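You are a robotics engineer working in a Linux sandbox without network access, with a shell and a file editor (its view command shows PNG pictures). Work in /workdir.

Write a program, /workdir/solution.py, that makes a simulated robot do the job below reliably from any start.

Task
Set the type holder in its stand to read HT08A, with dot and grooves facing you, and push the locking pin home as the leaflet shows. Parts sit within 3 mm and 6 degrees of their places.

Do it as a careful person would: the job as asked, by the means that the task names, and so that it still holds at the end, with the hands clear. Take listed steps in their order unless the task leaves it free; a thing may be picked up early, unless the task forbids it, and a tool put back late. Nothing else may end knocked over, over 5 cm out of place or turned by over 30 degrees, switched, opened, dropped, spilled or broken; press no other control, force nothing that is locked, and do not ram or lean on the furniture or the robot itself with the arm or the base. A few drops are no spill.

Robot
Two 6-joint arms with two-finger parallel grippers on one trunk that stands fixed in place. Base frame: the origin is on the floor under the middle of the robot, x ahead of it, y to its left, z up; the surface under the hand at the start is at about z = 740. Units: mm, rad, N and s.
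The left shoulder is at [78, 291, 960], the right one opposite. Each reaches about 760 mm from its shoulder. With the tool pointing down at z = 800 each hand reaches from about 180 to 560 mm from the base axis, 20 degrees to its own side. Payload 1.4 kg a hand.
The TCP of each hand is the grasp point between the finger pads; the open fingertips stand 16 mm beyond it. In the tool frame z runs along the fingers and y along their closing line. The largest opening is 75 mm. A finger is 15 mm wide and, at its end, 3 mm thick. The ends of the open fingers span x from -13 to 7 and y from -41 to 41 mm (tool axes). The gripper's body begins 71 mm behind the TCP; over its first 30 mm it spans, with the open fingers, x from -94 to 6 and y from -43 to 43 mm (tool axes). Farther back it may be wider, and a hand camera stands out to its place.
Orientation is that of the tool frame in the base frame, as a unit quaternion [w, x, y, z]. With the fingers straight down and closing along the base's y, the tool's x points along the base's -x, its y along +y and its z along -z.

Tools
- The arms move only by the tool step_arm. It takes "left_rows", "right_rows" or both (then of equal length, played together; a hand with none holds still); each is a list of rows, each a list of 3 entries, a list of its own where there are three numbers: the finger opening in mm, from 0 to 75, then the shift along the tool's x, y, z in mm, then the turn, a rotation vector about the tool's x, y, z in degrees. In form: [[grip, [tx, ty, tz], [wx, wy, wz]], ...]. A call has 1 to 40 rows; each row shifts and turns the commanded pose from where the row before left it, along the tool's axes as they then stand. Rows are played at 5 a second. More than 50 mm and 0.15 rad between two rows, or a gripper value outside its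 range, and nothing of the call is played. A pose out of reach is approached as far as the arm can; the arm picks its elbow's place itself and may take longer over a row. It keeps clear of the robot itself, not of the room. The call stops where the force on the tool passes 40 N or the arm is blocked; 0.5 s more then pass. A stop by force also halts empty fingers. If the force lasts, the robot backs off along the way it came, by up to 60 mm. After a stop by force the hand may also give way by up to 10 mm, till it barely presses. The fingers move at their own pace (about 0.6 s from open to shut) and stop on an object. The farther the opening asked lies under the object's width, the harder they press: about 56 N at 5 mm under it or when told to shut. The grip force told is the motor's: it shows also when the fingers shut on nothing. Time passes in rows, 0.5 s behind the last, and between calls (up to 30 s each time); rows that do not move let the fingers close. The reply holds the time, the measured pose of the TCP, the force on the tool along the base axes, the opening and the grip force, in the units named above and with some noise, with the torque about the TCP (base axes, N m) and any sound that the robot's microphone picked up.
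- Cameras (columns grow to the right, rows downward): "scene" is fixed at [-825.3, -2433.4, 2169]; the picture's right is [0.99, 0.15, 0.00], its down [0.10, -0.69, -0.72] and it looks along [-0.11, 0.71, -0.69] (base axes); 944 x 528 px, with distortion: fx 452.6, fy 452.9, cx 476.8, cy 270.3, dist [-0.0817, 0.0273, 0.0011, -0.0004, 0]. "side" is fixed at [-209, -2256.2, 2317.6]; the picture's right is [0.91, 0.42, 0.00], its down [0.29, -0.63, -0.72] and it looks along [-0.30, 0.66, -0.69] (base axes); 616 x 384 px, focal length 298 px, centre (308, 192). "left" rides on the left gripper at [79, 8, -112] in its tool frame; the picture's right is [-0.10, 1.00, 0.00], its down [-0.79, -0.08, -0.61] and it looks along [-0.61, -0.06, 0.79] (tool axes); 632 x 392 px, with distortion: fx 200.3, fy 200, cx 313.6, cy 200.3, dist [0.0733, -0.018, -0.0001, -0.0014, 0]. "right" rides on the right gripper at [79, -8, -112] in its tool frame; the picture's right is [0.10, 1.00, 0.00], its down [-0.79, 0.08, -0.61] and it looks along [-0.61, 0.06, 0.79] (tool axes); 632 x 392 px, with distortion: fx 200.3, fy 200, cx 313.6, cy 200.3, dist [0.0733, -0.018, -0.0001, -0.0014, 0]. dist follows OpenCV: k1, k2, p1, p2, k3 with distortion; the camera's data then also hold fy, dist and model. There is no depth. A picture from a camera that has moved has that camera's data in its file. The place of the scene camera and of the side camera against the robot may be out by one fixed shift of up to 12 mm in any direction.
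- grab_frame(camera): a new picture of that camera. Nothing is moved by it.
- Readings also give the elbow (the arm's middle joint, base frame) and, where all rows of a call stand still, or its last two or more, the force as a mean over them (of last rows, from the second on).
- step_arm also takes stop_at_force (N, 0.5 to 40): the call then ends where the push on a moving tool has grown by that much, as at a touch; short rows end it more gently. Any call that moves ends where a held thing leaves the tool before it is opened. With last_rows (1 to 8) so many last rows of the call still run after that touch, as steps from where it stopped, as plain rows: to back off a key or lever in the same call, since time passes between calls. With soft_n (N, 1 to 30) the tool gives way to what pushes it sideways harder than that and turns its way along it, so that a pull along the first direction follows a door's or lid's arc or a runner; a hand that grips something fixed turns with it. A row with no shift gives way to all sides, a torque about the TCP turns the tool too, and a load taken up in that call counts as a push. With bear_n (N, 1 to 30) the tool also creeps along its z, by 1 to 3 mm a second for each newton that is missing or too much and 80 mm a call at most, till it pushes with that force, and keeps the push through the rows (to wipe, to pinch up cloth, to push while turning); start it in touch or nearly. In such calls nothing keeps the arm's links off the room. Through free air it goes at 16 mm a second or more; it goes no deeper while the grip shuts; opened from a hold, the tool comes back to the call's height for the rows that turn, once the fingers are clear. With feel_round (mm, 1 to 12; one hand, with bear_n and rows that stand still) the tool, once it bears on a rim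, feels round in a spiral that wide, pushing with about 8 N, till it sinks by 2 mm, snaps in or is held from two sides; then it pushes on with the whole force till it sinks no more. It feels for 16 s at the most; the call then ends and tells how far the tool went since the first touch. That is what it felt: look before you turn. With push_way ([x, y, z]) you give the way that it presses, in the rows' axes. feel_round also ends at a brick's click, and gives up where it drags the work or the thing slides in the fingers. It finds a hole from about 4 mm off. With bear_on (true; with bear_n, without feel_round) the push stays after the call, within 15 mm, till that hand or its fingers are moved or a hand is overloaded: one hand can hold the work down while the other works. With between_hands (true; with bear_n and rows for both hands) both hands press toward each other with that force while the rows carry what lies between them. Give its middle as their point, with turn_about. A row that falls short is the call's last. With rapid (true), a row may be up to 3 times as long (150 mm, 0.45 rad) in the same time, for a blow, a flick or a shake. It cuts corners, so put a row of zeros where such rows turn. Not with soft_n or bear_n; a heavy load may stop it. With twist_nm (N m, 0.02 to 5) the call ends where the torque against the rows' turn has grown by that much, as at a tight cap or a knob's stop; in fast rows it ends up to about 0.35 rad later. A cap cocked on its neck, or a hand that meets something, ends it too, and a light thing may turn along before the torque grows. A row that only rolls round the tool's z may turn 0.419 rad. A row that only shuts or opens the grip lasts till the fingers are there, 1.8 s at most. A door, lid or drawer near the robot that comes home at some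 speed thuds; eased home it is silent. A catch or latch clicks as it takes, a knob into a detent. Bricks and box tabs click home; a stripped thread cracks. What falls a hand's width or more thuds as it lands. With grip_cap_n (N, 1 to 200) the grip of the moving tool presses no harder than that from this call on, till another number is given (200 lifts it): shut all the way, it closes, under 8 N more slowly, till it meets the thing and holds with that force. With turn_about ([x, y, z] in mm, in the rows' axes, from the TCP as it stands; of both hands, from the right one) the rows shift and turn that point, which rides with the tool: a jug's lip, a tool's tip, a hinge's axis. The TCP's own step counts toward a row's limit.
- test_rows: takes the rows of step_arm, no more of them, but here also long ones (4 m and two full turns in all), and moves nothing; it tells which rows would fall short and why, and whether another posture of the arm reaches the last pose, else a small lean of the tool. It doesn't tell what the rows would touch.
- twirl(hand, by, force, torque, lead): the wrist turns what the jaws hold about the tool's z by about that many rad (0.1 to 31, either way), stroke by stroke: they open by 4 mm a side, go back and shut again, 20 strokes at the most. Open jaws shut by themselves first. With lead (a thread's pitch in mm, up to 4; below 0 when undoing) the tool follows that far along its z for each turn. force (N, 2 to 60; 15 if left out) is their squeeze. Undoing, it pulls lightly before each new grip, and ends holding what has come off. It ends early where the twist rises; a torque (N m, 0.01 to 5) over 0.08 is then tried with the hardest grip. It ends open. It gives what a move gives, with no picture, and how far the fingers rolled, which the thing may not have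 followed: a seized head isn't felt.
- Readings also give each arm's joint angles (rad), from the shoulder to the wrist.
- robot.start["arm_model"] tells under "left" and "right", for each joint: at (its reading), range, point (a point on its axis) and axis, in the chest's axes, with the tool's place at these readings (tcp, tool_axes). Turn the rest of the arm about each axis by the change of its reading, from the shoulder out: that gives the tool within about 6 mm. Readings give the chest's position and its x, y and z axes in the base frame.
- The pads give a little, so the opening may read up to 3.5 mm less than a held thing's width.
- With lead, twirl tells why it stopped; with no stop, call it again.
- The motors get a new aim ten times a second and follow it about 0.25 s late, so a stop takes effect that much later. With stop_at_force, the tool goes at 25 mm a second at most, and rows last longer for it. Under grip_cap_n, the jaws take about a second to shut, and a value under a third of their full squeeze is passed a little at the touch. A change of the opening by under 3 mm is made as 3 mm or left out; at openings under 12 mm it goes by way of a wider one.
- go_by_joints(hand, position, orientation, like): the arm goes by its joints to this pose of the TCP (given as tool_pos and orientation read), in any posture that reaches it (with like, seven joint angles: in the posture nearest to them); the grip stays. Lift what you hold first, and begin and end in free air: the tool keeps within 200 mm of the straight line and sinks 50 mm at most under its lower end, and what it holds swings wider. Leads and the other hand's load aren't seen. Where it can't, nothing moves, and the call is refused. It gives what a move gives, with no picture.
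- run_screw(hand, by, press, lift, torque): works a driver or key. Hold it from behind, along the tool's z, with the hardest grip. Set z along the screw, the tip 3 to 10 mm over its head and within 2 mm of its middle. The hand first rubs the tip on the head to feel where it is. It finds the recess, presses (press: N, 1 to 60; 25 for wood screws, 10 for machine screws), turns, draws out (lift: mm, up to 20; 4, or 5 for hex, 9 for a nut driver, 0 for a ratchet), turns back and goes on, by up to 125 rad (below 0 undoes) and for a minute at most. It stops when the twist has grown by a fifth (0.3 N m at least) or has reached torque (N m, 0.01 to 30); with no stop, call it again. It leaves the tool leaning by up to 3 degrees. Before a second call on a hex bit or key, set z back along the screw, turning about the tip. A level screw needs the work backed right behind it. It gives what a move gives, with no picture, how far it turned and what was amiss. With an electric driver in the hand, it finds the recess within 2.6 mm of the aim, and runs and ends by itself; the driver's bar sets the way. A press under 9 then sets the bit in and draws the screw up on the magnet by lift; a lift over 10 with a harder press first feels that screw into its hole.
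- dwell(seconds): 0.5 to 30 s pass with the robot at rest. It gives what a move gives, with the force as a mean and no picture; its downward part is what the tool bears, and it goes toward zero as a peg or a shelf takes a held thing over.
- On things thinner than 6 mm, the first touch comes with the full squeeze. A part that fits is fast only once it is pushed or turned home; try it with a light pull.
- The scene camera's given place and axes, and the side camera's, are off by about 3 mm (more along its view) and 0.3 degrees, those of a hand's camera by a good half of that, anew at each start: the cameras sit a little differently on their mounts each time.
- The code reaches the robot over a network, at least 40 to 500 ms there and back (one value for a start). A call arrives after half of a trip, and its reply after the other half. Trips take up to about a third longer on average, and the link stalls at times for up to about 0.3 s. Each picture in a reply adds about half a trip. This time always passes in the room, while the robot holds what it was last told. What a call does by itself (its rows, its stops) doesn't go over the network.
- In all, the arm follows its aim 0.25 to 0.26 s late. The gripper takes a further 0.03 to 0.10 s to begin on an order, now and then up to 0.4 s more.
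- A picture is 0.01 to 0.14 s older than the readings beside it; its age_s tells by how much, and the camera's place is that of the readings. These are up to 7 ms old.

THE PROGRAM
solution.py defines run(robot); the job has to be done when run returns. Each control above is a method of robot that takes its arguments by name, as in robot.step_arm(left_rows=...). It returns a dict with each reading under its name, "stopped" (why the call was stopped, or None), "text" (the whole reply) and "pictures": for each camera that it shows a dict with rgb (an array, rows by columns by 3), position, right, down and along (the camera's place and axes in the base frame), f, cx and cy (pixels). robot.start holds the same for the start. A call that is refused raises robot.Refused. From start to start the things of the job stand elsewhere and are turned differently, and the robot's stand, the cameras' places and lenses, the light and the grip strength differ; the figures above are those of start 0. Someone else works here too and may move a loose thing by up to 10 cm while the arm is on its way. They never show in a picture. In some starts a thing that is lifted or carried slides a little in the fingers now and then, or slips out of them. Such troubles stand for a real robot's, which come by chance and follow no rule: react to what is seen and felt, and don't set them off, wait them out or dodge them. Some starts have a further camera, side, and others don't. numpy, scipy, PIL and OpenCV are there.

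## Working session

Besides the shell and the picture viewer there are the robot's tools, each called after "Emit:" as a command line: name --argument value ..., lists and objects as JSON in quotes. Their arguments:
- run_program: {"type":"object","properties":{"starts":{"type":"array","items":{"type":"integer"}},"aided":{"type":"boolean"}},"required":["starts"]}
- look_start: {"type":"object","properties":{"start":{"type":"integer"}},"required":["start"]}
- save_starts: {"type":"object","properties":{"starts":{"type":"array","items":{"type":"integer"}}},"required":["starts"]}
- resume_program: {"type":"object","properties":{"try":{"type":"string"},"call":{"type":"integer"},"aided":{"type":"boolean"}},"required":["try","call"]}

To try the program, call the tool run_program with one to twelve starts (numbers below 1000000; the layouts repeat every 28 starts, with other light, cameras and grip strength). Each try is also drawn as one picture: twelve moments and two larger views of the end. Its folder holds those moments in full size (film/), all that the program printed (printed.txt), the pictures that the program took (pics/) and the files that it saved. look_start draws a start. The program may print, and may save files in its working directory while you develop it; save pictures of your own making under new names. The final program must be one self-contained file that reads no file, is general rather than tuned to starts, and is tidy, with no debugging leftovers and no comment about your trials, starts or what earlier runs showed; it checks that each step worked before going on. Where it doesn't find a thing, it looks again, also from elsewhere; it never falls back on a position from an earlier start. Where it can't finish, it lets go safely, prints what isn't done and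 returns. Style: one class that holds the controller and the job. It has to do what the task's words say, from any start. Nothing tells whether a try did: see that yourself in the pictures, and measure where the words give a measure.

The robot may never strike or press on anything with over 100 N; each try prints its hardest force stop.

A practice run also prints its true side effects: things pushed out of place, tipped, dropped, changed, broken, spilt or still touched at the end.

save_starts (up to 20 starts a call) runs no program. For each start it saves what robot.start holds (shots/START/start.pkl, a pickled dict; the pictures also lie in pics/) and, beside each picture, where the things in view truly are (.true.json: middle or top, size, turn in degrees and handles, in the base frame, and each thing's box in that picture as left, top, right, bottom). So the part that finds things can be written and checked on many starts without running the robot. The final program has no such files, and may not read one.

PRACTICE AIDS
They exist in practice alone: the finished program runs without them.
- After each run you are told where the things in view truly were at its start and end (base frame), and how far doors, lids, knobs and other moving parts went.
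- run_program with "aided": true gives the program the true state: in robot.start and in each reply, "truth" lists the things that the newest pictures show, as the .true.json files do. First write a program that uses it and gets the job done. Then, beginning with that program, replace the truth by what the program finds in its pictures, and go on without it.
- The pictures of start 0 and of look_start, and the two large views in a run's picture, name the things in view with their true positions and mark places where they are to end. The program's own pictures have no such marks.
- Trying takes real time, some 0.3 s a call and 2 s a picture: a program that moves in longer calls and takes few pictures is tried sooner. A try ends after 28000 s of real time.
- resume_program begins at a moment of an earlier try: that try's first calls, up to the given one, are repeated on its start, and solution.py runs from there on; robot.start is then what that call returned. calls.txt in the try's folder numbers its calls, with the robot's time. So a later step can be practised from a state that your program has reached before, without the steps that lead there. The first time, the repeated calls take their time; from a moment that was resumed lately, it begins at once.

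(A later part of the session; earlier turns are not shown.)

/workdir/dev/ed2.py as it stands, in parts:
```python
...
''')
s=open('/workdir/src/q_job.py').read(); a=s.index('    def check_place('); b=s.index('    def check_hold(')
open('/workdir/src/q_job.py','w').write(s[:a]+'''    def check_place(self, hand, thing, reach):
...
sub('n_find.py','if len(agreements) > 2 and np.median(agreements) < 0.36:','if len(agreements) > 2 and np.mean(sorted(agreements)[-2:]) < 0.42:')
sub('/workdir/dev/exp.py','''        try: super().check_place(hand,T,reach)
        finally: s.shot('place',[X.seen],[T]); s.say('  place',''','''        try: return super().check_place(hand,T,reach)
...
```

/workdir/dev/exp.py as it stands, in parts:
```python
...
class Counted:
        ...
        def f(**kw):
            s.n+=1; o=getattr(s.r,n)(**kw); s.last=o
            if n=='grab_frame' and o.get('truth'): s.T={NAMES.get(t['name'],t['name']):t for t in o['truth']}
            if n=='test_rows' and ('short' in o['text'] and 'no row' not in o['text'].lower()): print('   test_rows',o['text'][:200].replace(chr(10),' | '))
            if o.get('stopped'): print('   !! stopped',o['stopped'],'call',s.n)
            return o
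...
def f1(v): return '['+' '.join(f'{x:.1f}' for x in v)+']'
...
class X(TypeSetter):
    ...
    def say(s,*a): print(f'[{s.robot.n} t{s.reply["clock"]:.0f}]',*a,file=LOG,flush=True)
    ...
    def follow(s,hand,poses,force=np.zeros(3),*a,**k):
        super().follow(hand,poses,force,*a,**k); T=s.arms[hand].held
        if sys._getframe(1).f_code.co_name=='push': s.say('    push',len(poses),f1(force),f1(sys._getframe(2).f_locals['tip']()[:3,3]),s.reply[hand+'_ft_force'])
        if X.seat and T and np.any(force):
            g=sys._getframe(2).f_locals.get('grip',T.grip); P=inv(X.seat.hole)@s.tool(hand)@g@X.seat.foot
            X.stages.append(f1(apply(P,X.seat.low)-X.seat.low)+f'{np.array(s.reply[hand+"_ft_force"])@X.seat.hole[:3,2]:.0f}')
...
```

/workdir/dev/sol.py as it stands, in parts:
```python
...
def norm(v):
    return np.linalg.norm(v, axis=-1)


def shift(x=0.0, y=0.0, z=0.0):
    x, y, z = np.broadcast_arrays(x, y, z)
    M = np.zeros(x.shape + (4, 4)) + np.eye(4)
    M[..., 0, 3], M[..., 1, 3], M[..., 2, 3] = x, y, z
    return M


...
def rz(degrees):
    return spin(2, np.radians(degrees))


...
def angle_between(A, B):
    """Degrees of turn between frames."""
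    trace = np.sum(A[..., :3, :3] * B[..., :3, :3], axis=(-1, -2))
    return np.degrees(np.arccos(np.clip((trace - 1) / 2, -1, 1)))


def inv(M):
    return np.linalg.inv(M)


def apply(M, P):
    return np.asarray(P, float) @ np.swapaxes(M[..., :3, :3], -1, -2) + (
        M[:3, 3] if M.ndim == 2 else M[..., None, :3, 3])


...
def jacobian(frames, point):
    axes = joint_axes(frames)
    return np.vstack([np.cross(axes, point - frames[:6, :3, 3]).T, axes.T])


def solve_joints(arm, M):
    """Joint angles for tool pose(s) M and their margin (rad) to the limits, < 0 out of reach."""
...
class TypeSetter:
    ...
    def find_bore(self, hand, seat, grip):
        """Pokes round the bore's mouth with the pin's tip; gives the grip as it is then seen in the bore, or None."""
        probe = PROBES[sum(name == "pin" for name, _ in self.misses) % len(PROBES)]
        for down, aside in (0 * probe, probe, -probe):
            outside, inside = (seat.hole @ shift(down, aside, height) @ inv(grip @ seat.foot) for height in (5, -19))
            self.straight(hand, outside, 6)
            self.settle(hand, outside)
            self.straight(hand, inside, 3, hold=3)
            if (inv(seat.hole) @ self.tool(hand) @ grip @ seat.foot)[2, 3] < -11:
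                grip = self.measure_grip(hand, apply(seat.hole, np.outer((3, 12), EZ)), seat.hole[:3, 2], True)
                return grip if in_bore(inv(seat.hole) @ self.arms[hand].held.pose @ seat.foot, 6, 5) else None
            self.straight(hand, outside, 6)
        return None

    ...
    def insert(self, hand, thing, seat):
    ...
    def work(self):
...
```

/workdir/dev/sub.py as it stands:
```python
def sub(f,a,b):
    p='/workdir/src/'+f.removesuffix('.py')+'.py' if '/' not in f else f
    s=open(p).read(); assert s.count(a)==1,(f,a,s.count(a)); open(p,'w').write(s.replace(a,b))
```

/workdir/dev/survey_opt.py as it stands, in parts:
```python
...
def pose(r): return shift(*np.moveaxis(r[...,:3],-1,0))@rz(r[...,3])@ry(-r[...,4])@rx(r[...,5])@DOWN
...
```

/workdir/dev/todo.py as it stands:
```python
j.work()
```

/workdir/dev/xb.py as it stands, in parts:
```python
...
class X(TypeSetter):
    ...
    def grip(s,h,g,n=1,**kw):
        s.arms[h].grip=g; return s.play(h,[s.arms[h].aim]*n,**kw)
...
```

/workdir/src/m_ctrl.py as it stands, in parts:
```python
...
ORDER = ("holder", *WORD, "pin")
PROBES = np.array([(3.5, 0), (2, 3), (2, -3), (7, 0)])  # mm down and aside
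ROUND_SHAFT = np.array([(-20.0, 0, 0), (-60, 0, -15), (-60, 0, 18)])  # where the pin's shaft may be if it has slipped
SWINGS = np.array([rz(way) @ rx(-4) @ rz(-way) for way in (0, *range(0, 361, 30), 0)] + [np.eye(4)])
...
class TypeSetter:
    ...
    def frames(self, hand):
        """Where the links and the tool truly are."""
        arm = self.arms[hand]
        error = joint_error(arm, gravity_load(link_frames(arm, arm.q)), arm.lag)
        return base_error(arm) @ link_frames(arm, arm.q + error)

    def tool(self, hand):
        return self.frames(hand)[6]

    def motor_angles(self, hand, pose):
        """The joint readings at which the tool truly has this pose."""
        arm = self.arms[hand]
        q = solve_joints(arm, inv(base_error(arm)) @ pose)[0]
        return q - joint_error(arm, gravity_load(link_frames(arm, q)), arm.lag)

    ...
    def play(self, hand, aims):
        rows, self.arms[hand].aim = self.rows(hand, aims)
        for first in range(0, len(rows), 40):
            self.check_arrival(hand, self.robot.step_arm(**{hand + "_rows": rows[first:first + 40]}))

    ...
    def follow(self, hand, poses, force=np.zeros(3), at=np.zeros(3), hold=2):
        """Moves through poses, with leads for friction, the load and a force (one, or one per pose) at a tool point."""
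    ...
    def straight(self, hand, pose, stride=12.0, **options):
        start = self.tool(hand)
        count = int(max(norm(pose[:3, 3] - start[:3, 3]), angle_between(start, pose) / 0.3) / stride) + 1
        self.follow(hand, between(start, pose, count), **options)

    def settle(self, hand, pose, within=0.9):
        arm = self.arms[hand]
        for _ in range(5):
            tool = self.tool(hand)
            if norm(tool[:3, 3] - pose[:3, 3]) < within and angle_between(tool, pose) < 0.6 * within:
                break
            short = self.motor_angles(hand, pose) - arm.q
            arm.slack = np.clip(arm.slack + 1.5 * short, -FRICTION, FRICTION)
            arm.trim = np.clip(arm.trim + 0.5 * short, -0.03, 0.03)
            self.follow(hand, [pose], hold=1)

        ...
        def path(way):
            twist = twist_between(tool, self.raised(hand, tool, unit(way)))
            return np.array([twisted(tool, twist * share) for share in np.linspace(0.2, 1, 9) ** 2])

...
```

```bash
cd /workdir && cat > /tmp/e.py <<'E'
import sys; sys.path.insert(0,'dev')
from sub import sub
sub('dev/exp.py','''        if X.seat and T and np.any(force):''','''        f=sys._getframe(2)
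        if f.f_code.co_name=='find_bore' and 'down' in f.f_locals: L=f.f_locals; s.say('    probe',L['down'],L['aside'],sys._getframe(1).f_code.co_name,f1((inv(L['seat'].hole)@s.tool(hand)@L['grip']@L['seat'].foot)[:3,3]),s.reply[hand+'_ft_force'])
        if X.seat and T and np.any(force):''')
E
python3 /tmp/e.py; python3 - <<'E'
import cv2,numpy as np
I=[cv2.imread(f) for f in ('runs/104_start65/420_grip.png','runs/104_start65/451_grip.png','runs/105_start68/586_grip.png')]
W=max(i.shape[1] for i in I)
cv2.imwrite('pics/m.png',np.vstack([np.pad(i,((0,0),(0,W-i.shape[1]),(0,0))) for i in I]))
E
```

```text
(no output)
```

Emit:
resume_program --try "099_start65" --call 389

```text
start 65: the program ran to its end; ended at 922 s after 106 calls; force stops 0; side effects: none; picture: runs/106_start65/film.png
truly, at the start (base frame, mm): type holder middle [585.0, 57.0, 773.0], turned 51.0 degrees; figure eight type middle [327.0, -11.0, 761.0], turned -52.0 degrees; letter a type middle [470.0, 218.0, 761.0], turned -74.0 degrees; letter h type middle [415.0, -121.0, 761.0], turned -100.0 degrees; figure zero type middle [436.0, 321.0, 761.0], turned -59.0 degrees; letter t type middle [630.0, 192.0, 761.0], turned 34.0 degrees; locking pin middle [366.0, 203.0, 757.0], turned -164.0 degrees; large collet middle [365.0, -345.0, 760.0], turned -90.0 degrees; knurled nut middle [370.0, -425.0, 752.0], turned -90.0 degrees; small collet middle [365.0, -280.0, 760.0], turned -90.0 degrees; letter v type middle [296.0, 180.0, 767.0], turned -73.0 degrees; medium collet middle [365.0, -215.0, 760.0], turned -90.0 degrees; letter m type middle [353.0, 150.0, 767.0], turned -73.0 degrees; chuck body middle [455.0, -218.0, 779.0], turned -90.0 degrees; letter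 x type middle [323.0, 92.0, 767.0], turned -73.0 degrees; type block middle [338.0, 121.0, 748.0], turned -73.0 degrees
truly, at the end (base frame, mm): type holder middle [520.0, 101.0, 784.0], turned -90.0 degrees; figure eight type middle [520.0, 84.0, 818.0], turned -90.0 degrees; letter a type middle [520.0, 67.0, 818.0], turned -90.0 degrees; letter h type middle [520.0, 135.0, 818.0], turned -91.0 degrees; figure zero type middle [520.0, 101.0, 818.0], turned -91.0 degrees; letter t type middle [520.0, 118.0, 818.0], turned -90.0 degrees; locking pin middle [512.0, 90.0, 805.0], turned -90.0 degrees; large collet middle [365.0, -345.0, 760.0], turned -90.0 degrees; knurled nut middle [370.0, -425.0, 752.0], turned -90.0 degrees; small collet middle [365.0, -280.0, 760.0], turned -90.0 degrees; letter v type middle [296.0, 181.0, 767.0], turned -73.0 degrees; medium collet middle [365.0, -215.0, 760.0], turned -90.0 degrees; letter m type middle [353.0, 150.0, 767.0], turned -73.0 degrees; chuck body middle [455.0, -218.0, 779.0], turned -90.0 degrees; type block middle [338.0, 121.0, 748.0], turned -73.0 degrees; letter x type middle [323.0, 93.0, 767.0], turned -73.0 degrees
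```

```bash
cd /workdir && for s in 65; do ./L $s 'grip|bore|probe|!!'; done
```

```text
runs/106_start65
[412 t788]   grip w12.2 a0.39 anch 0.73 0.44 0.47 slip [1.7 0.9 0.6 -0.0 2.0 -0.0] corr [0.2 -0.6 -1.6 0.2 0.2 0.5]
[420 t801]   grip w12.2 a0.50 anch 0.58 0.46 0.48 slip [-0.6 -0.6 0.2 0.0 -0.0 0.0] corr [0.3 0.6 -0.3 0.3 0.3 0.2]
[423 t807]     probe 0.0 0.0 straight [0.6 -0.2 6.1] [-3.8, -2.1, -0.5]
[424 t808]     probe 0.0 0.0 settle [-2.1 -0.6 4.1] [-4.1, -1.3, 0.1]
[425 t809]     probe 0.0 0.0 settle [-0.7 -0.3 3.6] [-5.3, -1.3, 0.9]
[426 t810]     probe 0.0 0.0 settle [-0.3 -0.3 4.5] [0.3, 0.2, -0.1]
[427 t813]     probe 0.0 0.0 straight [8.3 -0.7 -1.1] [-5.9, -8.1, 2.4]
[428 t815]     probe 0.0 0.0 straight [1.2 -1.5 3.7] [5.8, 1.9, -1.3]
[429 t816]     probe 3.5 0.0 straight [3.0 1.1 6.0] [-6.1, -0.9, -0.2]
[430 t817]     probe 3.5 0.0 settle [4.4 -0.2 6.1] [1.5, 0.4, 0.2]
[431 t818]     probe 3.5 0.0 settle [4.1 -1.0 5.3] [2.4, 0.7, 1.4]
[432 t819]     probe 3.5 0.0 settle [3.1 1.0 4.9] [-4.1, -0.7, -0.8]
[433 t822]     probe 3.5 0.0 straight [13.5 -2.4 -1.8] [-5.4, -9.0, 1.9]
[434 t823]     probe 3.5 0.0 straight [4.8 -3.1 2.8] [6.3, 2.8, -1.2]
[435 t825]     probe -3.5 -0.0 straight [-2.7 -1.3 5.5] [5.9, 2.5, -1.5]
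[436 t826]     probe -3.5 -0.0 settle [-5.4 1.9 4.5] [-3.1, 0.0, -1.5]
[437 t827]     probe -3.5 -0.0 settle [-2.8 -0.3 6.1] [4.6, 1.0, -1.3]
[438 t828]     probe -3.5 -0.0 settle [-6.8 3.0 3.4] [-5.6, -1.5, -0.3]
[439 t829]     probe -3.5 -0.0 settle [-2.4 -1.6 5.6] [1.8, -0.1, 0.5]
[440 t830]     probe -3.5 -0.0 settle [-3.4 1.1 3.0] [-6.2, -1.7, 0.5]
[441 t833]     probe -3.5 -0.0 straight [8.0 -1.9 -1.5] [-6.3, -8.7, 2.3]
[442 t834]     probe -3.5 -0.0 straight [-0.1 -3.4 2.1] [5.1, 2.0, -0.5]
[442 t834]   bore False calls 20 [-0.1 -3.4 2.1]
[443 t836] !! the pin didn't go in
[453 t852]   grip w12.3 a0.42 anch 0.65 0.37 0.44 slip [0.5 0.6 2.0 0.0 -1.5 0.1] corr [-0.2 0.3 -1.5 0.2 0.1 0.1]
[461 t864]   grip w12.3 a0.49 anch 0.54 0.47 0.49 slip [-0.1 -0.2 -2.2 0.0 0.5 0.1] corr [-0.2 0.5 0.2 0.2 0.1 0.3]
[464 t870]     probe 0.0 0.0 straight [0.8 0.6 3.1] [-1.1, -1.5, 0.8]
[465 t871]     probe 0.0 0.0 settle [1.2 -1.9 4.6] [6.1, 2.0, -0.7]
[466 t872]     probe 0.0 0.0 settle [0.6 0.4 5.7] [-0.1, 1.2, -2.7]
[467 t873]     probe 0.0 0.0 settle [0.2 1.5 6.0] [0.2, -0.6, -1.8]
[468 t874]     probe 0.0 0.0 settle [0.7 -1.1 6.0] [6.3, 1.9, -0.7]
[469 t875]     probe 0.0 0.0 settle [0.4 -1.7 4.8] [-1.4, -0.9, -1.7]
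[470 t878]     probe 0.0 0.0 straight [-1.2 -0.2 -19.0] [-5.3, -3.3, -0.3]
[477 t887]   grip w12.3 a0.44 anch 0.65 0.47 0.68 slip [-0.3 -0.1 1.3 0.1 0.0 0.2] corr [0.1 0.5 -1.7 0.1 0.3 0.5]
[477 t887]   bore True calls 14 [-1.1 -0.1 -19.3]
```

View /workdir/pics/m.png

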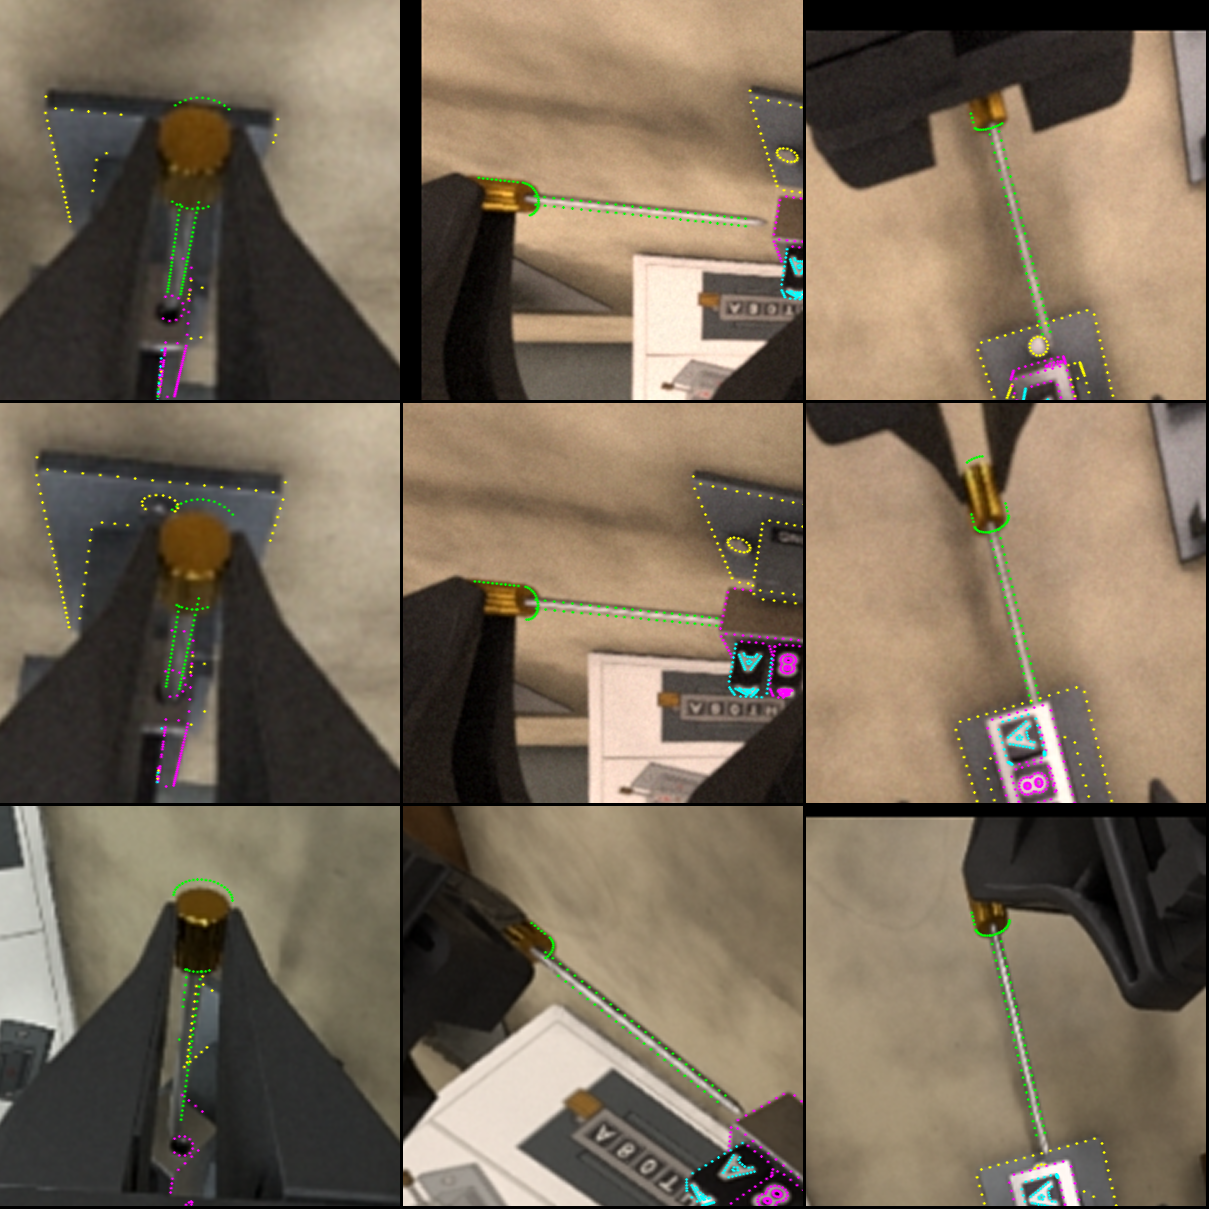

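```bash
cd /workdir && cp dev/todo.py /tmp/todo_normal.py && cat > dev/todo.py <<'E'
def fb(s,hand,seat,grip):
    arm=s.arms[hand]
    def tool(x,y,h): return seat.hole@shift(x,y,h)@inv(grip@seat.foot)
    def tip(): return (inv(seat.hole)@s.tool(hand)@grip@seat.foot)[:3,3]
    def rep(tag,pose): s.say(tag,f1(tip()),'short',f1(100*np.degrees(s.motor_angles(hand,pose)-arm.q)),'aim-q',f1(100*np.degrees(solve_joints(arm,arm.aim)[0]-arm.q)))
    J=jacobian(s.frames(hand),seat.hole[:3,3]); s.say('J',(seat.hole[:3,:3].T@J[:3]*np.pi/180).round(1).tolist(),'dq',f1(100*np.degrees(s.motor_angles(hand,tool(0,0,0))-s.motor_angles(hand,tool(0,0,10)))))
    for trial in range(2):
        s.straight(hand,tool(0,0,20),6); rep('out',tool(0,0,20))
        for k in range(3):
            short=s.motor_angles(hand,tool(0,0,20))-arm.q
            arm.slack=np.clip(arm.slack+1.5*short,-FRICTION,FRICTION); arm.trim=np.clip(arm.trim+.5*short,-.03,.03); s.follow(hand,[tool(0,0,20)],hold=1); rep(' settle',tool(0,0,20))
        for h in (17,14,11,8): s.straight(hand,tool(0,0,h),3); rep(' in',tool(0,0,h))
    for trial in range(3):
        a=np.zeros(2); arm.trim=arm.trim*(trial>0)
        for h in (30,22,17,12,8):
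            s.straight(hand,tool(*a,h),3); rep(' loop',tool(*a,h)); a-=0.7*tip()[:2]*(h<30)
    raise SystemExit
X.find_bore=fb
try: j.work()
except SystemExit: pass
E
```

```text
(no output)
```

Emit:
resume_program --try "099_start65" --call 389

```text
start 65: the program ran to its end; ended at 854 s after 63 calls; force stops 0; side effects: type pin is still touched; picture: runs/107_start65/film.png
truly, at the start (base frame, mm): type holder middle [585.0, 57.0, 773.0], turned 51.0 degrees; figure eight type middle [327.0, -11.0, 761.0], turned -52.0 degrees; letter a type middle [470.0, 218.0, 761.0], turned -74.0 degrees; letter h type middle [415.0, -121.0, 761.0], turned -100.0 degrees; figure zero type middle [436.0, 321.0, 761.0], turned -59.0 degrees; letter t type middle [630.0, 192.0, 761.0], turned 34.0 degrees; locking pin middle [366.0, 203.0, 757.0], turned -164.0 degrees; large collet middle [365.0, -345.0, 760.0], turned -90.0 degrees; knurled nut middle [370.0, -425.0, 752.0], turned -90.0 degrees; small collet middle [365.0, -280.0, 760.0], turned -90.0 degrees; letter v type middle [296.0, 180.0, 767.0], turned -73.0 degrees; medium collet middle [365.0, -215.0, 760.0], turned -90.0 degrees; letter m type middle [353.0, 150.0, 767.0], turned -73.0 degrees; chuck body middle [455.0, -218.0, 779.0], turned -90.0 degrees; letter x type middle [323.0, 92.0, 767.0], turned -73.0 degrees; type block middle [338.0, 121.0, 748.0], turned -73.0 degrees
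truly, at the end (base frame, mm): type holder middle [520.0, 100.0, 784.0], turned -90.0 degrees; figure eight type middle [520.0, 83.0, 818.0], turned -90.0 degrees; letter a type middle [520.0, 66.0, 818.0], turned -90.0 degrees; letter h type middle [520.0, 134.0, 818.0], turned -91.0 degrees; figure zero type middle [520.0, 100.0, 818.0], turned -91.0 degrees; letter t type middle [520.0, 117.0, 818.0], turned -90.0 degrees; locking pin middle [511.0, -18.0, 805.0], turned -90.0 degrees; pin rest middle [400.0, -45.0, 752.0], turned -90.0 degrees; chuck body middle [525.0, -218.0, 779.0], turned -90.0 degrees; chuck block middle [525.0, -218.0, 755.0], turned -90.0 degrees; chuck body middle [455.0, -218.0, 779.0], turned -90.0 degrees; chuck body middle [595.0, -218.0, 779.0], turned -90.0 degrees; medium collet middle [365.0, -215.0, 760.0], turned -90.0 degrees; letter v type middle [296.0, 181.0, 767.0], turned -73.0 degrees; letter x type middle [323.0, 92.0, 767.0], turned -73.0 degrees; small collet middle [365.0, -280.0, 760.0], turned -90.0 degrees
```

```bash
cd /workdir && ./L 65 'J|out|settle| in |loop|!!' | sed -E 's/^\[[^]]*\]//; s/([0-9])\.[0-9] /\1 /g3'
```

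```text
runs/107_start65
 J [[-2.2, 7.9, 3.6, -0.0, 2.9, 0.3], [-5.9, -5.6, -6.8, -4.3, 0.9, 0.7], [-7.8, 1.1, 2.3, 1.8, 2.8, 0.0]] dq [106.3 91.0 -166 19 24 117.3]
 out [-0.1 -2.1 19.3] short [-25 13 -16 -10 -30 10.4] aim-q [-4 -32 15 11 -68 -24.7]
  settle [-1.4 1.7 20.0] short [-3 9 35 -25 -24 14.8] aim-q [-17 -30 52 -38 -66 1.1]
  settle [1.3 -2.3 21.7] short [10 5 -45 2 1 11.6] aim-q [-8 -11 -2 -47 -59 22.1]
  settle [0.3 2.7 21.4] short [22 12 -16 44 -3 2.6] aim-q [-9 14 -13 -9 -63 38.9]
  in [-1.0 1.8 17.4] short [9 26 -22 28 3 -27.6] aim-q [5 27 -22 -3 -35 41.5]
  in [-1.0 2.3 14.8] short [17 29 -31 41 9 -21.7] aim-q [17 41 -35 20 -15 51.7]
  in [0.0 3.3 11.1] short [21 -14 27 28 23 -3.8] aim-q [22 -4 26 16 19 66.1]
  in [-0.4 0.8 8.2] short [12 2 -2 7 23 -4.1] aim-q [11 4 11 -7 25 62.0]
 out [1.0 -1.7 18.4] short [-23 -15 -2 6 -2 -50.0] aim-q [-4 -53 26 -35 -61 -56.8]
  settle [-0.4 -0.3 21.2] short [10 22 -33 5 2 -1.2] aim-q [-13 -34 -6 -24 -52 -40.9]
  settle [0.0 0.0 21.5] short [14 21 -40 16 1 -5.3] aim-q [-1 11 -58 0 -49 -50.2]
  settle [-0.4 2.4 21.7] short [24 9 7 2 -2 8.3] aim-q [-0 22 -22 6 -59 -29.9]
  in [-0.4 1.3 17.1] short [6 5 1 16 -0 22.7] aim-q [6 24 -26 19 -39 43.5]
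  in [-0.6 0.9 14.6] short [15 3 2 1 17 41.8] aim-q [15 32 -45 22 0 78.7]
  in [-0.8 2.5 10.5] short [11 -32 84 -38 19 27.4] aim-q [11 -10 51 -30 13 67.6]
  in [1.6 -1.9 8.7] short [6 -9 -31 14 13 9.4] aim-q [5 13 -54 3 17 50.8]
  loop [2.1 -4.0 28.8] short [-28 -18 -27 4 -11 -20.5] aim-q [-0 -45 -6 -44 -47 -48.5]
  loop [1.4 3.9 24.1] short [37 -32 54 3 -1 36.8] aim-q [9 -11 32 -15 -12 71.2]
  loop [0.9 -4.1 17.6] short [9 -31 7 -8 15 28.4] aim-q [17 -55 22 -55 46 73.6]
  loop [-3.3 0.6 12.5] short [9 23 -12 -7 16 21.2] aim-q [15 33 -14 14 47 69.0]
  loop [0.8 -1.1 8.4] short [1 -7 13 -31 0 13.7] aim-q [7 13 7 -52 37 59.9]
  loop [2.5 -2.6 28.2] short [-36 -20 -17 26 -31 -51.1] aim-q [-9 -37 -16 -0 -72 -85.4]
  loop [1.5 3.8 24.5] short [38 -18 27 21 -6 20.7] aim-q [10 -0 9 27 -14 51.7]
  loop [0.9 -4.0 17.2] short [0 -30 7 0 3 18.7] aim-q [5 -56 26 -51 24 63.0]
  loop [-2.4 -1.0 12.9] short [4 44 -79 37 2 9.5] aim-q [9 56 -86 62 33 57.6]
  loop [-0.7 0.2 8.7] short [3 34 -56 25 2 8.4] aim-q [9 62 -78 64 37 49.4]
  loop [0.5 -2.0 27.6] short [-39 -15 16 -9 -21 -13.2] aim-q [-10 -38 28 -51 -58 -41.2]
  loop [-0.5 1.2 25.1] short [35 25 -28 -1 4 34.1] aim-q [9 38 -38 -35 1 64.2]
  loop [0.1 -1.2 18.1] short [13 15 -28 4 11 20.0] aim-q [18 44 -50 -30 26 55.9]
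  loop [-0.4 0.3 12.5] short [8 32 -55 46 10 7.1] aim-q [14 60 -77 71 40 44.6]
  loop [0.1 1.3 7.7] short [7 12 -18 42 13 1.5] aim-q [12 32 -24 49 48 44.2]
```

```bash
cd /workdir && cat > dev/todo.py <<'E'
def fb(s,hand,seat,grip):
    arm=s.arms[hand]
    def tool(x,y,h): return seat.hole@shift(x,y,h)@inv(grip@seat.foot)
    def tip(): return (inv(seat.hole)@s.tool(hand)@grip@seat.foot)[:3,3]
    def rep(tag,pose): s.say(tag,f1(tip()),'short',np.round(100*np.degrees(s.motor_angles(hand,pose)-arm.q)).astype(int),'aim-q',np.round(100*np.degrees(solve_joints(arm,arm.aim)[0]-arm.q)).astype(int))
    s.straight(hand,tool(0,0,30),6); rep('out',tool(0,0,30))
    for h in (27,24,21):
        s.straight(hand,tool(0,0,h),3); rep(' in',tool(0,0,h))
        for k in range(3): s.play(hand,[arm.aim]); rep('   wait',tool(0,0,h))
    for stride in (0.5,1,3):
        s.straight(hand,tool(0,0,35),6); rep('out',tool(0,0,35))
        for h in (26,20,14,8): s.follow(hand,[tool(0,0,z) for z in np.arange(h+6,h-.01,-stride)]); rep(f' slow{stride}',tool(0,0,h))
    raise SystemExit
X.find_bore=fb
try: j.work()
except SystemExit: pass
E
```

```text
(no output)
```

Emit:
resume_program --try "099_start65" --call 389

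```text
start 65: the program ran to its end; ended at 857 s after 62 calls; force stops 0; side effects: type pin is still touched; picture: runs/108_start65/film.png
truly, at the start (base frame, mm): type holder middle [585.0, 57.0, 773.0], turned 51.0 degrees; figure eight type middle [327.0, -11.0, 761.0], turned -52.0 degrees; letter a type middle [470.0, 218.0, 761.0], turned -74.0 degrees; letter h type middle [415.0, -121.0, 761.0], turned -100.0 degrees; figure zero type middle [436.0, 321.0, 761.0], turned -59.0 degrees; letter t type middle [630.0, 192.0, 761.0], turned 34.0 degrees; locking pin middle [366.0, 203.0, 757.0], turned -164.0 degrees; large collet middle [365.0, -345.0, 760.0], turned -90.0 degrees; knurled nut middle [370.0, -425.0, 752.0], turned -90.0 degrees; small collet middle [365.0, -280.0, 760.0], turned -90.0 degrees; letter v type middle [296.0, 180.0, 767.0], turned -73.0 degrees; medium collet middle [365.0, -215.0, 760.0], turned -90.0 degrees; letter m type middle [353.0, 150.0, 767.0], turned -73.0 degrees; chuck body middle [455.0, -218.0, 779.0], turned -90.0 degrees; letter x type middle [323.0, 92.0, 767.0], turned -73.0 degrees; type block middle [338.0, 121.0, 748.0], turned -73.0 degrees
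truly, at the end (base frame, mm): type holder middle [520.0, 100.0, 784.0], turned -90.0 degrees; figure eight type middle [520.0, 83.0, 818.0], turned -90.0 degrees; letter a type middle [520.0, 66.0, 818.0], turned -90.0 degrees; letter h type middle [520.0, 134.0, 818.0], turned -91.0 degrees; figure zero type middle [520.0, 100.0, 818.0], turned -91.0 degrees; letter t type middle [520.0, 117.0, 818.0], turned -90.0 degrees; locking pin middle [508.0, -20.0, 803.0], turned -91.0 degrees; pin rest middle [400.0, -45.0, 752.0], turned -90.0 degrees; chuck body middle [525.0, -218.0, 779.0], turned -90.0 degrees; chuck body middle [455.0, -218.0, 779.0], turned -90.0 degrees; chuck block middle [525.0, -218.0, 755.0], turned -90.0 degrees; chuck body middle [595.0, -218.0, 779.0], turned -90.0 degrees; medium collet middle [365.0, -215.0, 760.0], turned -90.0 degrees; letter v type middle [296.0, 180.0, 767.0], turned -73.0 degrees; letter x type middle [322.0, 92.0, 767.0], turned -73.0 degrees; small collet middle [365.0, -280.0, 760.0], turned -90.0 degrees
```

```bash
cd /workdir && ./L 65 'J|out|wait| in |slow|!!' | sed -E 's/^\[[^]]*\]//; s/ +/ /g'
```

```text
runs/108_start65
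 out [-0.2 -4.3 28.1] short [-46 -9 21 -76 -28 -27] aim-q [-21 -41 16 -74 -73 -60]
 in [-0.2 -2.2 28.6] short [ 0 7 3 -67 -20 17] aim-q [ -6 3 -22 -70 -45 54]
 wait [-0.3 -2.0 28.6] short [ 1 6 8 -71 -20 17] aim-q [ -6 1 -17 -74 -45 55]
 wait [0.1 -1.9 28.7] short [ 2 14 -17 -41 -25 14] aim-q [ -7 15 -44 -44 -52 49]
 wait [0.1 -1.9 28.7] short [ 2 15 -16 -43 -25 14] aim-q [ -7 16 -43 -46 -52 49]
 in [-1.2 2.4 27.4] short [ 35 16 32 -61 -17 16] aim-q [ 9 20 6 -64 -27 50]
 wait [-1.1 2.4 27.4] short [ 35 15 31 -60 -17 16] aim-q [ 9 20 5 -62 -27 50]
 wait [-1.1 2.4 27.3] short [ 35 13 35 -62 -17 16] aim-q [ 9 17 10 -65 -27 50]
 wait [-1.1 2.5 27.3] short [ 34 12 37 -62 -17 15] aim-q [ 8 17 11 -65 -27 49]
 in [-0.6 1.9 21.6] short [ 10 -12 55 -41 -5 10] aim-q [ 12 4 24 -40 -7 53]
 wait [-0.5 1.9 21.6] short [ 10 -13 54 -39 -5 10] aim-q [ 12 3 23 -38 -7 53]
 wait [-0.4 1.9 21.6] short [ 10 -16 58 -40 -5 10] aim-q [ 13 0 26 -39 -7 54]
 wait [-0.4 1.9 21.5] short [ 10 -17 59 -40 -5 9] aim-q [ 12 -1 28 -39 -7 53]
 out [0.9 -2.8 33.4] short [-32 -32 40 -56 -17 -19] aim-q [ -7 -63 35 -53 -64 -53]
 slow0.5 [-0.7 3.2 29.4] short [44 23 -5 -1 1 14] aim-q [ 15 25 -25 -8 3 47]
 slow0.5 [-1.2 3.2 19.2] short [ 3 -6 49 2 3 -1] aim-q [ 6 3 30 -7 31 47]
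 slow0.5 [-0.6 0.3 14.7] short [ 3 27 -32 16 -12 1] aim-q [ 5 41 -57 23 21 41]
 slow0.5 [-0.6 2.0 8.5] short [12 7 8 12 -1 21] aim-q [ 17 19 -17 34 37 66]
 out [0.9 -4.0 34.2] short [-36 21 -60 7 -40 -42] aim-q [-11 -13 -59 14 -78 -69]
 slow1 [-0.7 1.7 29.7] short [ 38 39 -35 -4 -13 6] aim-q [ 7 46 -64 5 -15 40]
 slow1 [-1.0 -1.1 21.3] short [ 5 45 -65 13 -7 7] aim-q [ 7 56 -85 15 19 48]
 slow1 [-1.0 2.1 13.6] short [ 1 -9 54 -25 -7 13] aim-q [ 3 10 19 -1 21 56]
 slow1 [-1.8 1.9 8.2] short [ 5 15 26 -22 -6 17] aim-q [ 8 32 -8 16 26 64]
 out [-1.3 -3.7 33.8] short [-39 37 -43 -29 -31 -45] aim-q [-14 3 -43 -21 -69 -73]
 slow3 [-1.9 1.2 29.2] short [ 31 47 -26 -26 -10 34] aim-q [ 0 53 -58 -14 -13 68]
 slow3 [-1.8 -0.6 19.5] short [ -7 21 -5 -24 8 -7] aim-q [ -1 35 -35 -12 46 35]
 slow3 [-1.7 -1.0 13.6] short [ -6 27 -26 -9 12 -6] aim-q [ -4 43 -59 16 41 37]
 slow3 [-1.8 1.9 8.0] short [ 5 13 24 -17 2 -1] aim-q [ 9 29 -9 22 34 36]
```

```bash
cd /workdir && cp /tmp/todo_normal.py dev/todo.py && cat > /tmp/e.py <<'E'
import sys; sys.path.insert(0,'dev')
from sub import sub
sub('src/m_ctrl.py','''PROBES = np.array([(3.5, 0), (2, 3), (2, -3), (7, 0)])  # mm down and aside
''','''PROBES = (rz(137.5 * np.arange(16))[:, :2, 0] * np.arange(16)[:, None] ** 0.5 - (1, 0)).reshape(4, 4, 2)  # down, aside
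''')
sub('src/m_ctrl.py','''    def settle(self, hand, pose, within=0.9):
        arm = self.arms[hand]
        for _ in range(5):
            tool = self.tool(hand)
            if norm(tool[:3, 3] - pose[:3, 3]) < within and angle_between(tool, pose) < 0.6 * within:
''','''    def settle(self, hand, pose, within=0.9, at=np.zeros(3)):
        """Corrects the aim until a point of the tool is this near to where the pose has it."""
        arm = self.arms[hand]
        for _ in range(5):
            tool = self.tool(hand)
            if norm(apply(tool, at) - apply(pose, at)) < within and angle_between(tool, pose) < 0.6 * within:
''')
sub('src/q_job.py','''        probe = PROBES[sum(name == "pin" for name, _ in self.misses) % len(PROBES)]
        for down, aside in (0 * probe, probe, -probe):
            outside, inside = (seat.hole @ shift(down, aside, height) @ inv(grip @ seat.foot) for height in (5, -19))
            self.straight(hand, outside, 6)
            self.settle(hand, outside)
''','''        for down, aside in PROBES[sum(name == "pin" for name, _ in self.misses) % len(PROBES)]:
            outside, inside = (seat.hole @ shift(down, aside, height) @ inv(grip @ seat.foot) for height in (4, -19))
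            self.straight(hand, outside, 6)
            self.settle(hand, outside, 1.4, (grip @ seat.foot)[:3, 3])
''')
E
python3 /tmp/e.py; python3 dev/build.py; awk 'length>120' src/*.py; python3 -c "
import sys; sys.path.insert(0,'dev')
from sol import *; print(PROBES.round(1).tolist())"
```

```text
[[[-1.0, 0.0], [-1.7, 0.7], [-0.9, -1.4], [0.1, 1.4]], [[-3.0, -0.3], [0.9, -1.2], [-1.6, 2.4], [-2.2, -2.3]], [[1.7, 1.0], [-3.8, 1.1], [0.3, -2.9], [-0.0, 3.2]], [[-4.0, -1.7], [2.5, -0.8], [-3.1, 3.1], [-1.5, -3.8]]]
```

Emit:
run_program --starts '[70,71,72,73]'

```text
start 70: the program ran to its end; ended at 1562 s after 731 calls; force stops 0; side effects: none; picture: runs/109_start70/film.png
truly, at the start (base frame, mm): type holder middle [551.0, 281.0, 773.0], turned -112.0 degrees; figure eight type middle [572.0, 180.0, 761.0], turned -5.0 degrees; letter a type middle [399.0, 73.0, 758.0], turned 58.0 degrees; letter h type middle [460.0, 277.0, 761.0], turned 95.0 degrees; figure zero type middle [467.0, -35.0, 747.0], turned 81.0 degrees; letter t type middle [547.0, 66.0, 761.0], turned 35.0 degrees; locking pin middle [252.0, 151.0, 745.0], turned -47.0 degrees; letter v type middle [317.0, 169.0, 767.0], turned -90.0 degrees; letter x type middle [317.0, 77.0, 767.0], turned -90.0 degrees; letter m type middle [363.0, 123.0, 767.0], turned -90.0 degrees; pin rest middle [350.0, -95.0, 752.0], turned -90.0 degrees; type block middle [340.0, 100.0, 748.0], turned -90.0 degrees; holder block middle [500.0, 200.0, 759.0], turned -90.0 degrees; medium collet middle [315.0, -265.0, 760.0], turned -90.0 degrees; chuck body middle [405.0, -268.0, 779.0], turned -90.0 degrees; chuck body middle [475.0, -268.0, 779.0], turned -90.0 degrees
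truly, at the end (base frame, mm): type holder middle [470.0, 51.0, 784.0], turned -91.0 degrees; figure eight type middle [470.0, 34.0, 818.0], turned -90.0 degrees; letter a type middle [470.0, 17.0, 818.0], turned -90.0 degrees; letter h type middle [470.0, 85.0, 818.0], turned -91.0 degrees; figure zero type middle [470.0, 51.0, 818.0], turned -91.0 degrees; letter t type middle [470.0, 68.0, 818.0], turned -91.0 degrees; locking pin middle [462.0, 40.0, 805.0], turned -90.0 degrees; large collet middle [315.0, -395.0, 760.0], turned -90.0 degrees; small collet middle [315.0, -330.0, 760.0], turned -90.0 degrees; medium collet middle [315.0, -265.0, 760.0], turned -90.0 degrees; chuck body middle [405.0, -268.0, 779.0], turned -90.0 degrees; knurled nut middle [320.0, -475.0, 752.0], turned -90.0 degrees; letter v type middle [317.0, 170.0, 767.0], turned -91.0 degrees; chuck body middle [475.0, -268.0, 779.0], turned -90.0 degrees; chuck block middle [475.0, -268.0, 755.0], turned -90.0 degrees; letter m type middle [363.0, 123.0, 767.0], turned -91.0 degrees

start 71: the program ran to its end; ended at 816 s after 442 calls; force stops 0; side effects: none; picture: runs/109_start71/film.png
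truly, at the start (base frame, mm): type holder middle [504.0, 127.0, 773.0], turned -47.0 degrees; figure eight type middle [319.0, -182.0, 761.0], turned 61.0 degrees; letter a type middle [254.0, -167.0, 761.0], turned 120.0 degrees; letter h type middle [262.0, -95.0, 761.0], turned -25.0 degrees; figure zero type middle [396.0, -42.0, 761.0], turned 158.0 degrees; letter t type middle [369.0, 165.0, 761.0], turned 137.0 degrees; locking pin middle [283.0, -6.0, 745.0], turned 66.0 degrees; letter x type middle [264.0, 111.0, 767.0], turned -83.0 degrees; letter m type middle [304.0, 163.0, 767.0], turned -83.0 degrees; type block middle [284.0, 137.0, 748.0], turned -83.0 degrees; letter v type middle [252.0, 202.0, 767.0], turned -83.0 degrees; chuck body middle [355.0, -268.0, 779.0], turned -90.0 degrees; medium collet middle [265.0, -265.0, 760.0], turned -90.0 degrees; holder block middle [450.0, 200.0, 759.0], turned -90.0 degrees; pin rest middle [319.0, -55.0, 752.0], turned -83.0 degrees; chuck body middle [425.0, -268.0, 779.0], turned -90.0 degrees
truly, at the end (base frame, mm): type holder middle [420.0, 51.0, 784.0], turned -90.0 degrees; figure eight type middle [420.0, 33.0, 818.0], turned -90.0 degrees; letter a type middle [420.0, 16.0, 818.0], turned -90.0 degrees; letter h type middle [420.0, 84.0, 818.0], turned -90.0 degrees; figure zero type middle [420.0, 50.0, 818.0], turned -90.0 degrees; letter t type middle [420.0, 67.0, 818.0], turned -90.0 degrees; locking pin middle [413.0, 39.0, 805.0], turned -90.0 degrees; large collet middle [265.0, -395.0, 760.0], turned -90.0 degrees; small collet middle [265.0, -330.0, 760.0], turned -90.0 degrees; chuck body middle [355.0, -268.0, 779.0], turned -90.0 degrees; medium collet middle [265.0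, -265.0, 760.0], turned -90.0 degrees; knurled nut middle [270.0, -475.0, 752.0], turned -90.0 degrees; chuck body middle [425.0, -268.0, 779.0], turned -90.0 degrees; chuck block middle [425.0, -268.0, 755.0], turned -90.0 degrees; chuck body middle [495.0, -268.0, 779.0], turned -90.0 degrees; type block middle [284.0, 137.0, 748.0], turned -82.0 degrees

start 72: the program ran to its end; ended at 1154 s after 598 calls; force stops 0; side effects: none; picture: runs/109_start72/film.png
truly, at the start (base frame, mm): type holder middle [584.0, 310.0, 773.0], turned -48.0 degrees; figure eight type middle [606.0, -61.0, 761.0], turned -100.0 degrees; letter a type middle [418.0, -179.0, 761.0], turned 156.0 degrees; letter h type middle [318.0, 209.0, 761.0], turned -14.0 degrees; figure zero type middle [499.0, 138.0, 761.0], turned 0.0 degrees; letter t type middle [283.0, -56.0, 761.0], turned 145.0 degrees; locking pin middle [496.0, -125.0, 745.0], turned 40.0 degrees; pin rest middle [400.0, -95.0, 752.0], turned -90.0 degrees; letter v type middle [367.0, 169.0, 767.0], turned -90.0 degrees; medium collet middle [365.0, -265.0, 760.0], turned -90.0 degrees; letter x type middle [367.0, 77.0, 767.0], turned -90.0 degrees; letter m type middle [413.0, 123.0, 767.0], turned -90.0 degrees; chuck body middle [455.0, -268.0, 779.0], turned -90.0 degrees; type block middle [390.0, 100.0, 748.0], turned -90.0 degrees; small collet middle [365.0, -330.0, 760.0], turned -90.0 degrees; chuck body middle [525.0, -268.0, 779.0], turned -90.0 degrees
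truly, at the end (base frame, mm): type holder middle [520.0, 50.0, 784.0], turned -90.0 degrees; figure eight type middle [520.0, 33.0, 818.0], turned -90.0 degrees; letter a type middle [519.0, 16.0, 818.0], turned -90.0 degrees; letter h type middle [520.0, 85.0, 818.0], turned -90.0 degrees; figure zero type middle [520.0, 50.0, 818.0], turned -90.0 degrees; letter t type middle [520.0, 68.0, 818.0], turned -90.0 degrees; locking pin middle [512.0, 39.0, 805.0], turned -90.0 degrees; large collet middle [365.0, -395.0, 760.0], turned -90.0 degrees; small collet middle [365.0, -330.0, 760.0], turned -90.0 degrees; medium collet middle [365.0, -265.0, 760.0], turned -90.0 degrees; knurled nut middle [370.0, -475.0, 752.0], turned -90.0 degrees; chuck body middle [455.0, -268.0, 779.0], turned -90.0 degrees; letter v type middle [367.0, 169.0, 767.0], turned -90.0 degrees; chuck body middle [525.0, -268.0, 779.0], turned -90.0 degrees; chuck block middle [525.0, -268.0, 755.0], turned -90.0 degrees; letter m type middle [413.0, 123.0, 767.0], turned -90.0 degrees

start 73: the program ran to its end; ended at 1053 s after 470 calls; force stops 0; side effects: none; picture: runs/109_start73/film.png
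truly, at the start (base frame, mm): type holder middle [518.0, 135.0, 773.0], turned 86.0 degrees; figure eight type middle [484.0, -120.0, 761.0], turned -135.0 degrees; letter a type middle [463.0, 156.0, 761.0], turned 36.0 degrees; letter h type middle [624.0, 38.0, 761.0], turned 47.0 degrees; figure zero type middle [473.0, 238.0, 761.0], turned -49.0 degrees; letter t type middle [336.0, -163.0, 761.0], turned 159.0 degrees; locking pin middle [506.0, -34.0, 750.0], turned 125.0 degrees; letter v type middle [367.0, 169.0, 767.0], turned -90.0 degrees; large collet middle [365.0, -395.0, 760.0], turned -90.0 degrees; small collet middle [365.0, -330.0, 760.0], turned -90.0 degrees; knurled nut middle [370.0, -475.0, 752.0], turned -90.0 degrees; letter m type middle [413.0, 123.0, 767.0], turned -90.0 degrees; medium collet middle [365.0, -265.0, 760.0], turned -90.0 degrees; letter x type middle [367.0, 77.0, 767.0], turned -90.0 degrees; type block middle [390.0, 100.0, 748.0], turned -90.0 degrees; holder block middle [550.0, 200.0, 759.0], turned -90.0 degrees
truly, at the end (base frame, mm): type holder middle [520.0, 51.0, 784.0], turned -90.0 degrees; figure eight type middle [520.0, 34.0, 818.0], turned -90.0 degrees; letter a type middle [519.0, 17.0, 818.0], turned -91.0 degrees; letter h type middle [520.0, 84.0, 818.0], turned -90.0 degrees; figure zero type middle [520.0, 51.0, 818.0], turned -91.0 degrees; letter t type middle [520.0, 68.0, 818.0], turned -90.0 degrees; locking pin middle [513.0, 40.0, 805.0], turned -90.0 degrees; large collet middle [365.0, -395.0, 760.0], turned -90.0 degrees; small collet middle [365.0, -330.0, 760.0], turned -90.0 degrees; medium collet middle [365.0, -265.0, 760.0], turned -90.0 degrees; knurled nut middle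 [370.0, -475.0, 752.0], turned -90.0 degrees; letter v type middle [367.0, 169.0, 767.0], turned -90.0 degrees; chuck body middle [455.0, -268.0, 779.0], turned -90.0 degrees; letter m type middle [413.0, 123.0, 767.0], turned -90.0 degrees; chuck body middle [525.0, -268.0, 779.0], turned -90.0 degrees; letter x type middle [367.0, 77.0, 767.0], turned -90.0 degrees
```

```bash
cd /workdir && ./E 70 71 72 73; for s in 70 71 72 73; do ./L $s 'bore|probe.*straight' | cut -c1-120; done
```

```text
70: 1 The holder reads HT08A and is locked.;2 the left arm stopped short: the held thing left the tool; the commande;1 the right arm stopped short: the held thing left the tool; the command;3 the type T is not in the grip; 0 exc
71: 1 The holder reads HT08A and is locked.;1 the pin is not in the grip;1 the right arm stopped short: the held thing left the tool; the command; 0 exc
72: 1 The holder reads HT08A and is locked.;2 the left arm stopped short: the held thing left the tool; the commande;1 the pin is not in the grip;1 the right arm stopped short: the held thing left the tool; the command;1 the type 0 is not in the grip;1 the type 8 didn't go in;1 the type T is not in the grip; 0 exc
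73: 1 The holder reads HT08A and is locked.;1 the left arm stopped short: the held thing left the tool; the commande;1 the type 0 didn't go in;1 the type 8 didn't go in;1 the type H is not in the grip; 0 exc
runs/109_start70
[705 t1515]     probe -1.0 0.0 straight [-1.8 1.2 3.1] [-5.3, -2.1, 0.8]
[707 t1519]     probe -1.0 0.0 straight [-1.4 -1.0 -18.2] [-3.9, -1.8, 0.7]
[713 t1527]   bore True calls 9 [-1.2 -0.8 -18.6]
runs/109_start71
[416 t768]     probe -1.0 0.0 straight [1.1 1.1 4.3] [0.5, 0.2, -2.0]
[418 t772]     probe -1.0 0.0 straight [-1.8 0.1 -16.9] [-4.2, -2.0, 0.5]
[425 t782]   bore True calls 10 [-2.0 0.1 -17.4]
runs/109_start72
[570 t1105]     probe -1.0 0.0 straight [-3.9 1.8 2.2] [-5.6, -2.0, -0.1]
[573 t1110]     probe -1.0 0.0 straight [-1.8 0.1 -15.9] [-4.4, -2.2, -0.3]
[580 t1119]   bore True calls 11 [-1.5 0.4 -16.0]
runs/109_start73
[440 t993]     probe -1.0 0.0 straight [1.8 3.7 2.4] [0.4, -0.4, -1.2]
[445 t1002]     probe -1.0 0.0 straight [-0.6 0.4 -19.2] [-4.4, -1.6, 0.3]
[452 t1013]   bore True calls 13 [-0.2 0.0 -19.4]
```

```bash
cd /workdir && for s in 70 71 72 73; do ./L $s 'plan|PLAY|find |lead False' | cut -c1-150 | sed -E 's/\] x\[.*\] z\[[^]]*\]/]/; s/\(.*hand\): the held.*//' | grep -B1 -A1 -E 'PLAY|lead False' | grep -v '^--' ; done
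```

```text
[143 t296] plan T left c6.9 o30 [ 3.  0. 15.] low [7.0 -7.0 0.0]
[171 t346] PLAY [448.7   45.83 870.06] [164.29   4.83  83.1 ] stopped in row 5 
[189 t378]   find T False unread 3
[315 t705] plan T right c6.3 o30 [ 3. -0. 11.] low [7.0 -7.0 0.0]
[328 t728] PLAY [ 440.27 -116.57  875.69] [ 179.7    31.82 -179.91] stopped in row 8 
[345 t762]   find T False unread 1
[374 t834] plan T left c23.8 o30 [ 0.  3. 18.] rest [520.  320.  761.5] [ 0.  0. 90.]
[387 t860] PLAY [410.27 247.84 849.8 ] [-177.63  -30.4  -138.1 ] stopped in row 11 
[403 t891]   find T False unread 1
[354 t649] plan pin right c8.8 o30 [12. -0.  4.] low [0.0 0.0 0.0]
[368 t674] PLAY [ 421.14 -100.72  848.87] [179.61  27.94 132.08] stopped in row 9 
[384 t704]   find pin [ 430.13 -102.33  746.54] [ -0.93  -2.71 134.43] unread 0
[190 t367] plan T left c8.5 o30 [-0. -3. 18.] low [7.0 -7.0 0.0]
[203 t390] PLAY [364.47 -61.06 878.93] [178.97  19.57  52.91] stopped in row 5 
[220 t419]   find T [ 258.15 -100.25  746.74] [-89.97  -0.03 150.83] unread 2
[313 t609] plan 0 left c6.0 o30 [ 3.  0. 15.] low [7.0 -7.0 0.0]
[323 t632] PLAY [422.73 304.66 875.1 ] [-178.69   32.61  -92.3 ] stopped in row 6 
[338 t660]   find 0 [420.5  306.64 760.69] [-0.27 -0.03 90.12] unread 1
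[382 t760] plan 8 right c8.3 o30 [ 3. -0. 11.] low [7.0 -7.0 0.0]
[414 t819]   lead False [-5.5 1.8 0.2]4 [-0.8 -2.7 -0.4]3 [-2.8 5.2 1.7]3
[416 t826] plan 8 right c6.6 oinf [-4.92  0.63 24.56] low [7.0 -7.0 0.0]
[507 t984] plan pin right c8.1 o30 [12. -0.  4.] low [0.0 0.0 0.0]
[521 t1010] PLAY [513.09 -88.71 853.44] [173.71  23.71 130.76] stopped in row 10 
[537 t1040]   find pin [ 521.56 -101.89  747.38] [ -1.33  -2.91 131.81] unread 1
[153 t362] plan H left c5.4 o30 [ 0.  0. 11.] low [7.0 -7.0 0.0]
[169 t392] PLAY [ 391.11 -205.54  879.53] [-179.57   34.72  136.94] stopped in row 7 
[187 t430]   find H [ 405.38 -182.18  760.86] [ -0.22   0.09 -43.05] unread 0
[266 t604] plan 0 left c5.5 o30 [ 3.  0. 15.] low [7.0 -7.0 0.0]
[289 t656]   lead False [-4.3 3.9 -1.7]-1 [3.8 -3.3 -2.4]1 [5.7 -3.3 -1.3]4
[291 t663] plan 0 left c4.6 oinf [ 2.96 -0.57 13.49] low [7.0 -7.0 0.0]
[317 t715] plan 8 right c7.9 o30 [ 3. -0. 11.] low [7.0 -7.0 0.0]
[342 t774]   lead False [-4.6 3.7 -1.2]4 [-3.9 -0.0 -1.8]-1 [-1.4 6.1 -1.3]5
[344 t780] plan 8 right c6.0 oinf [ 3.9  -0.51 11.36] low [7.0 -7.0 0.0]
```

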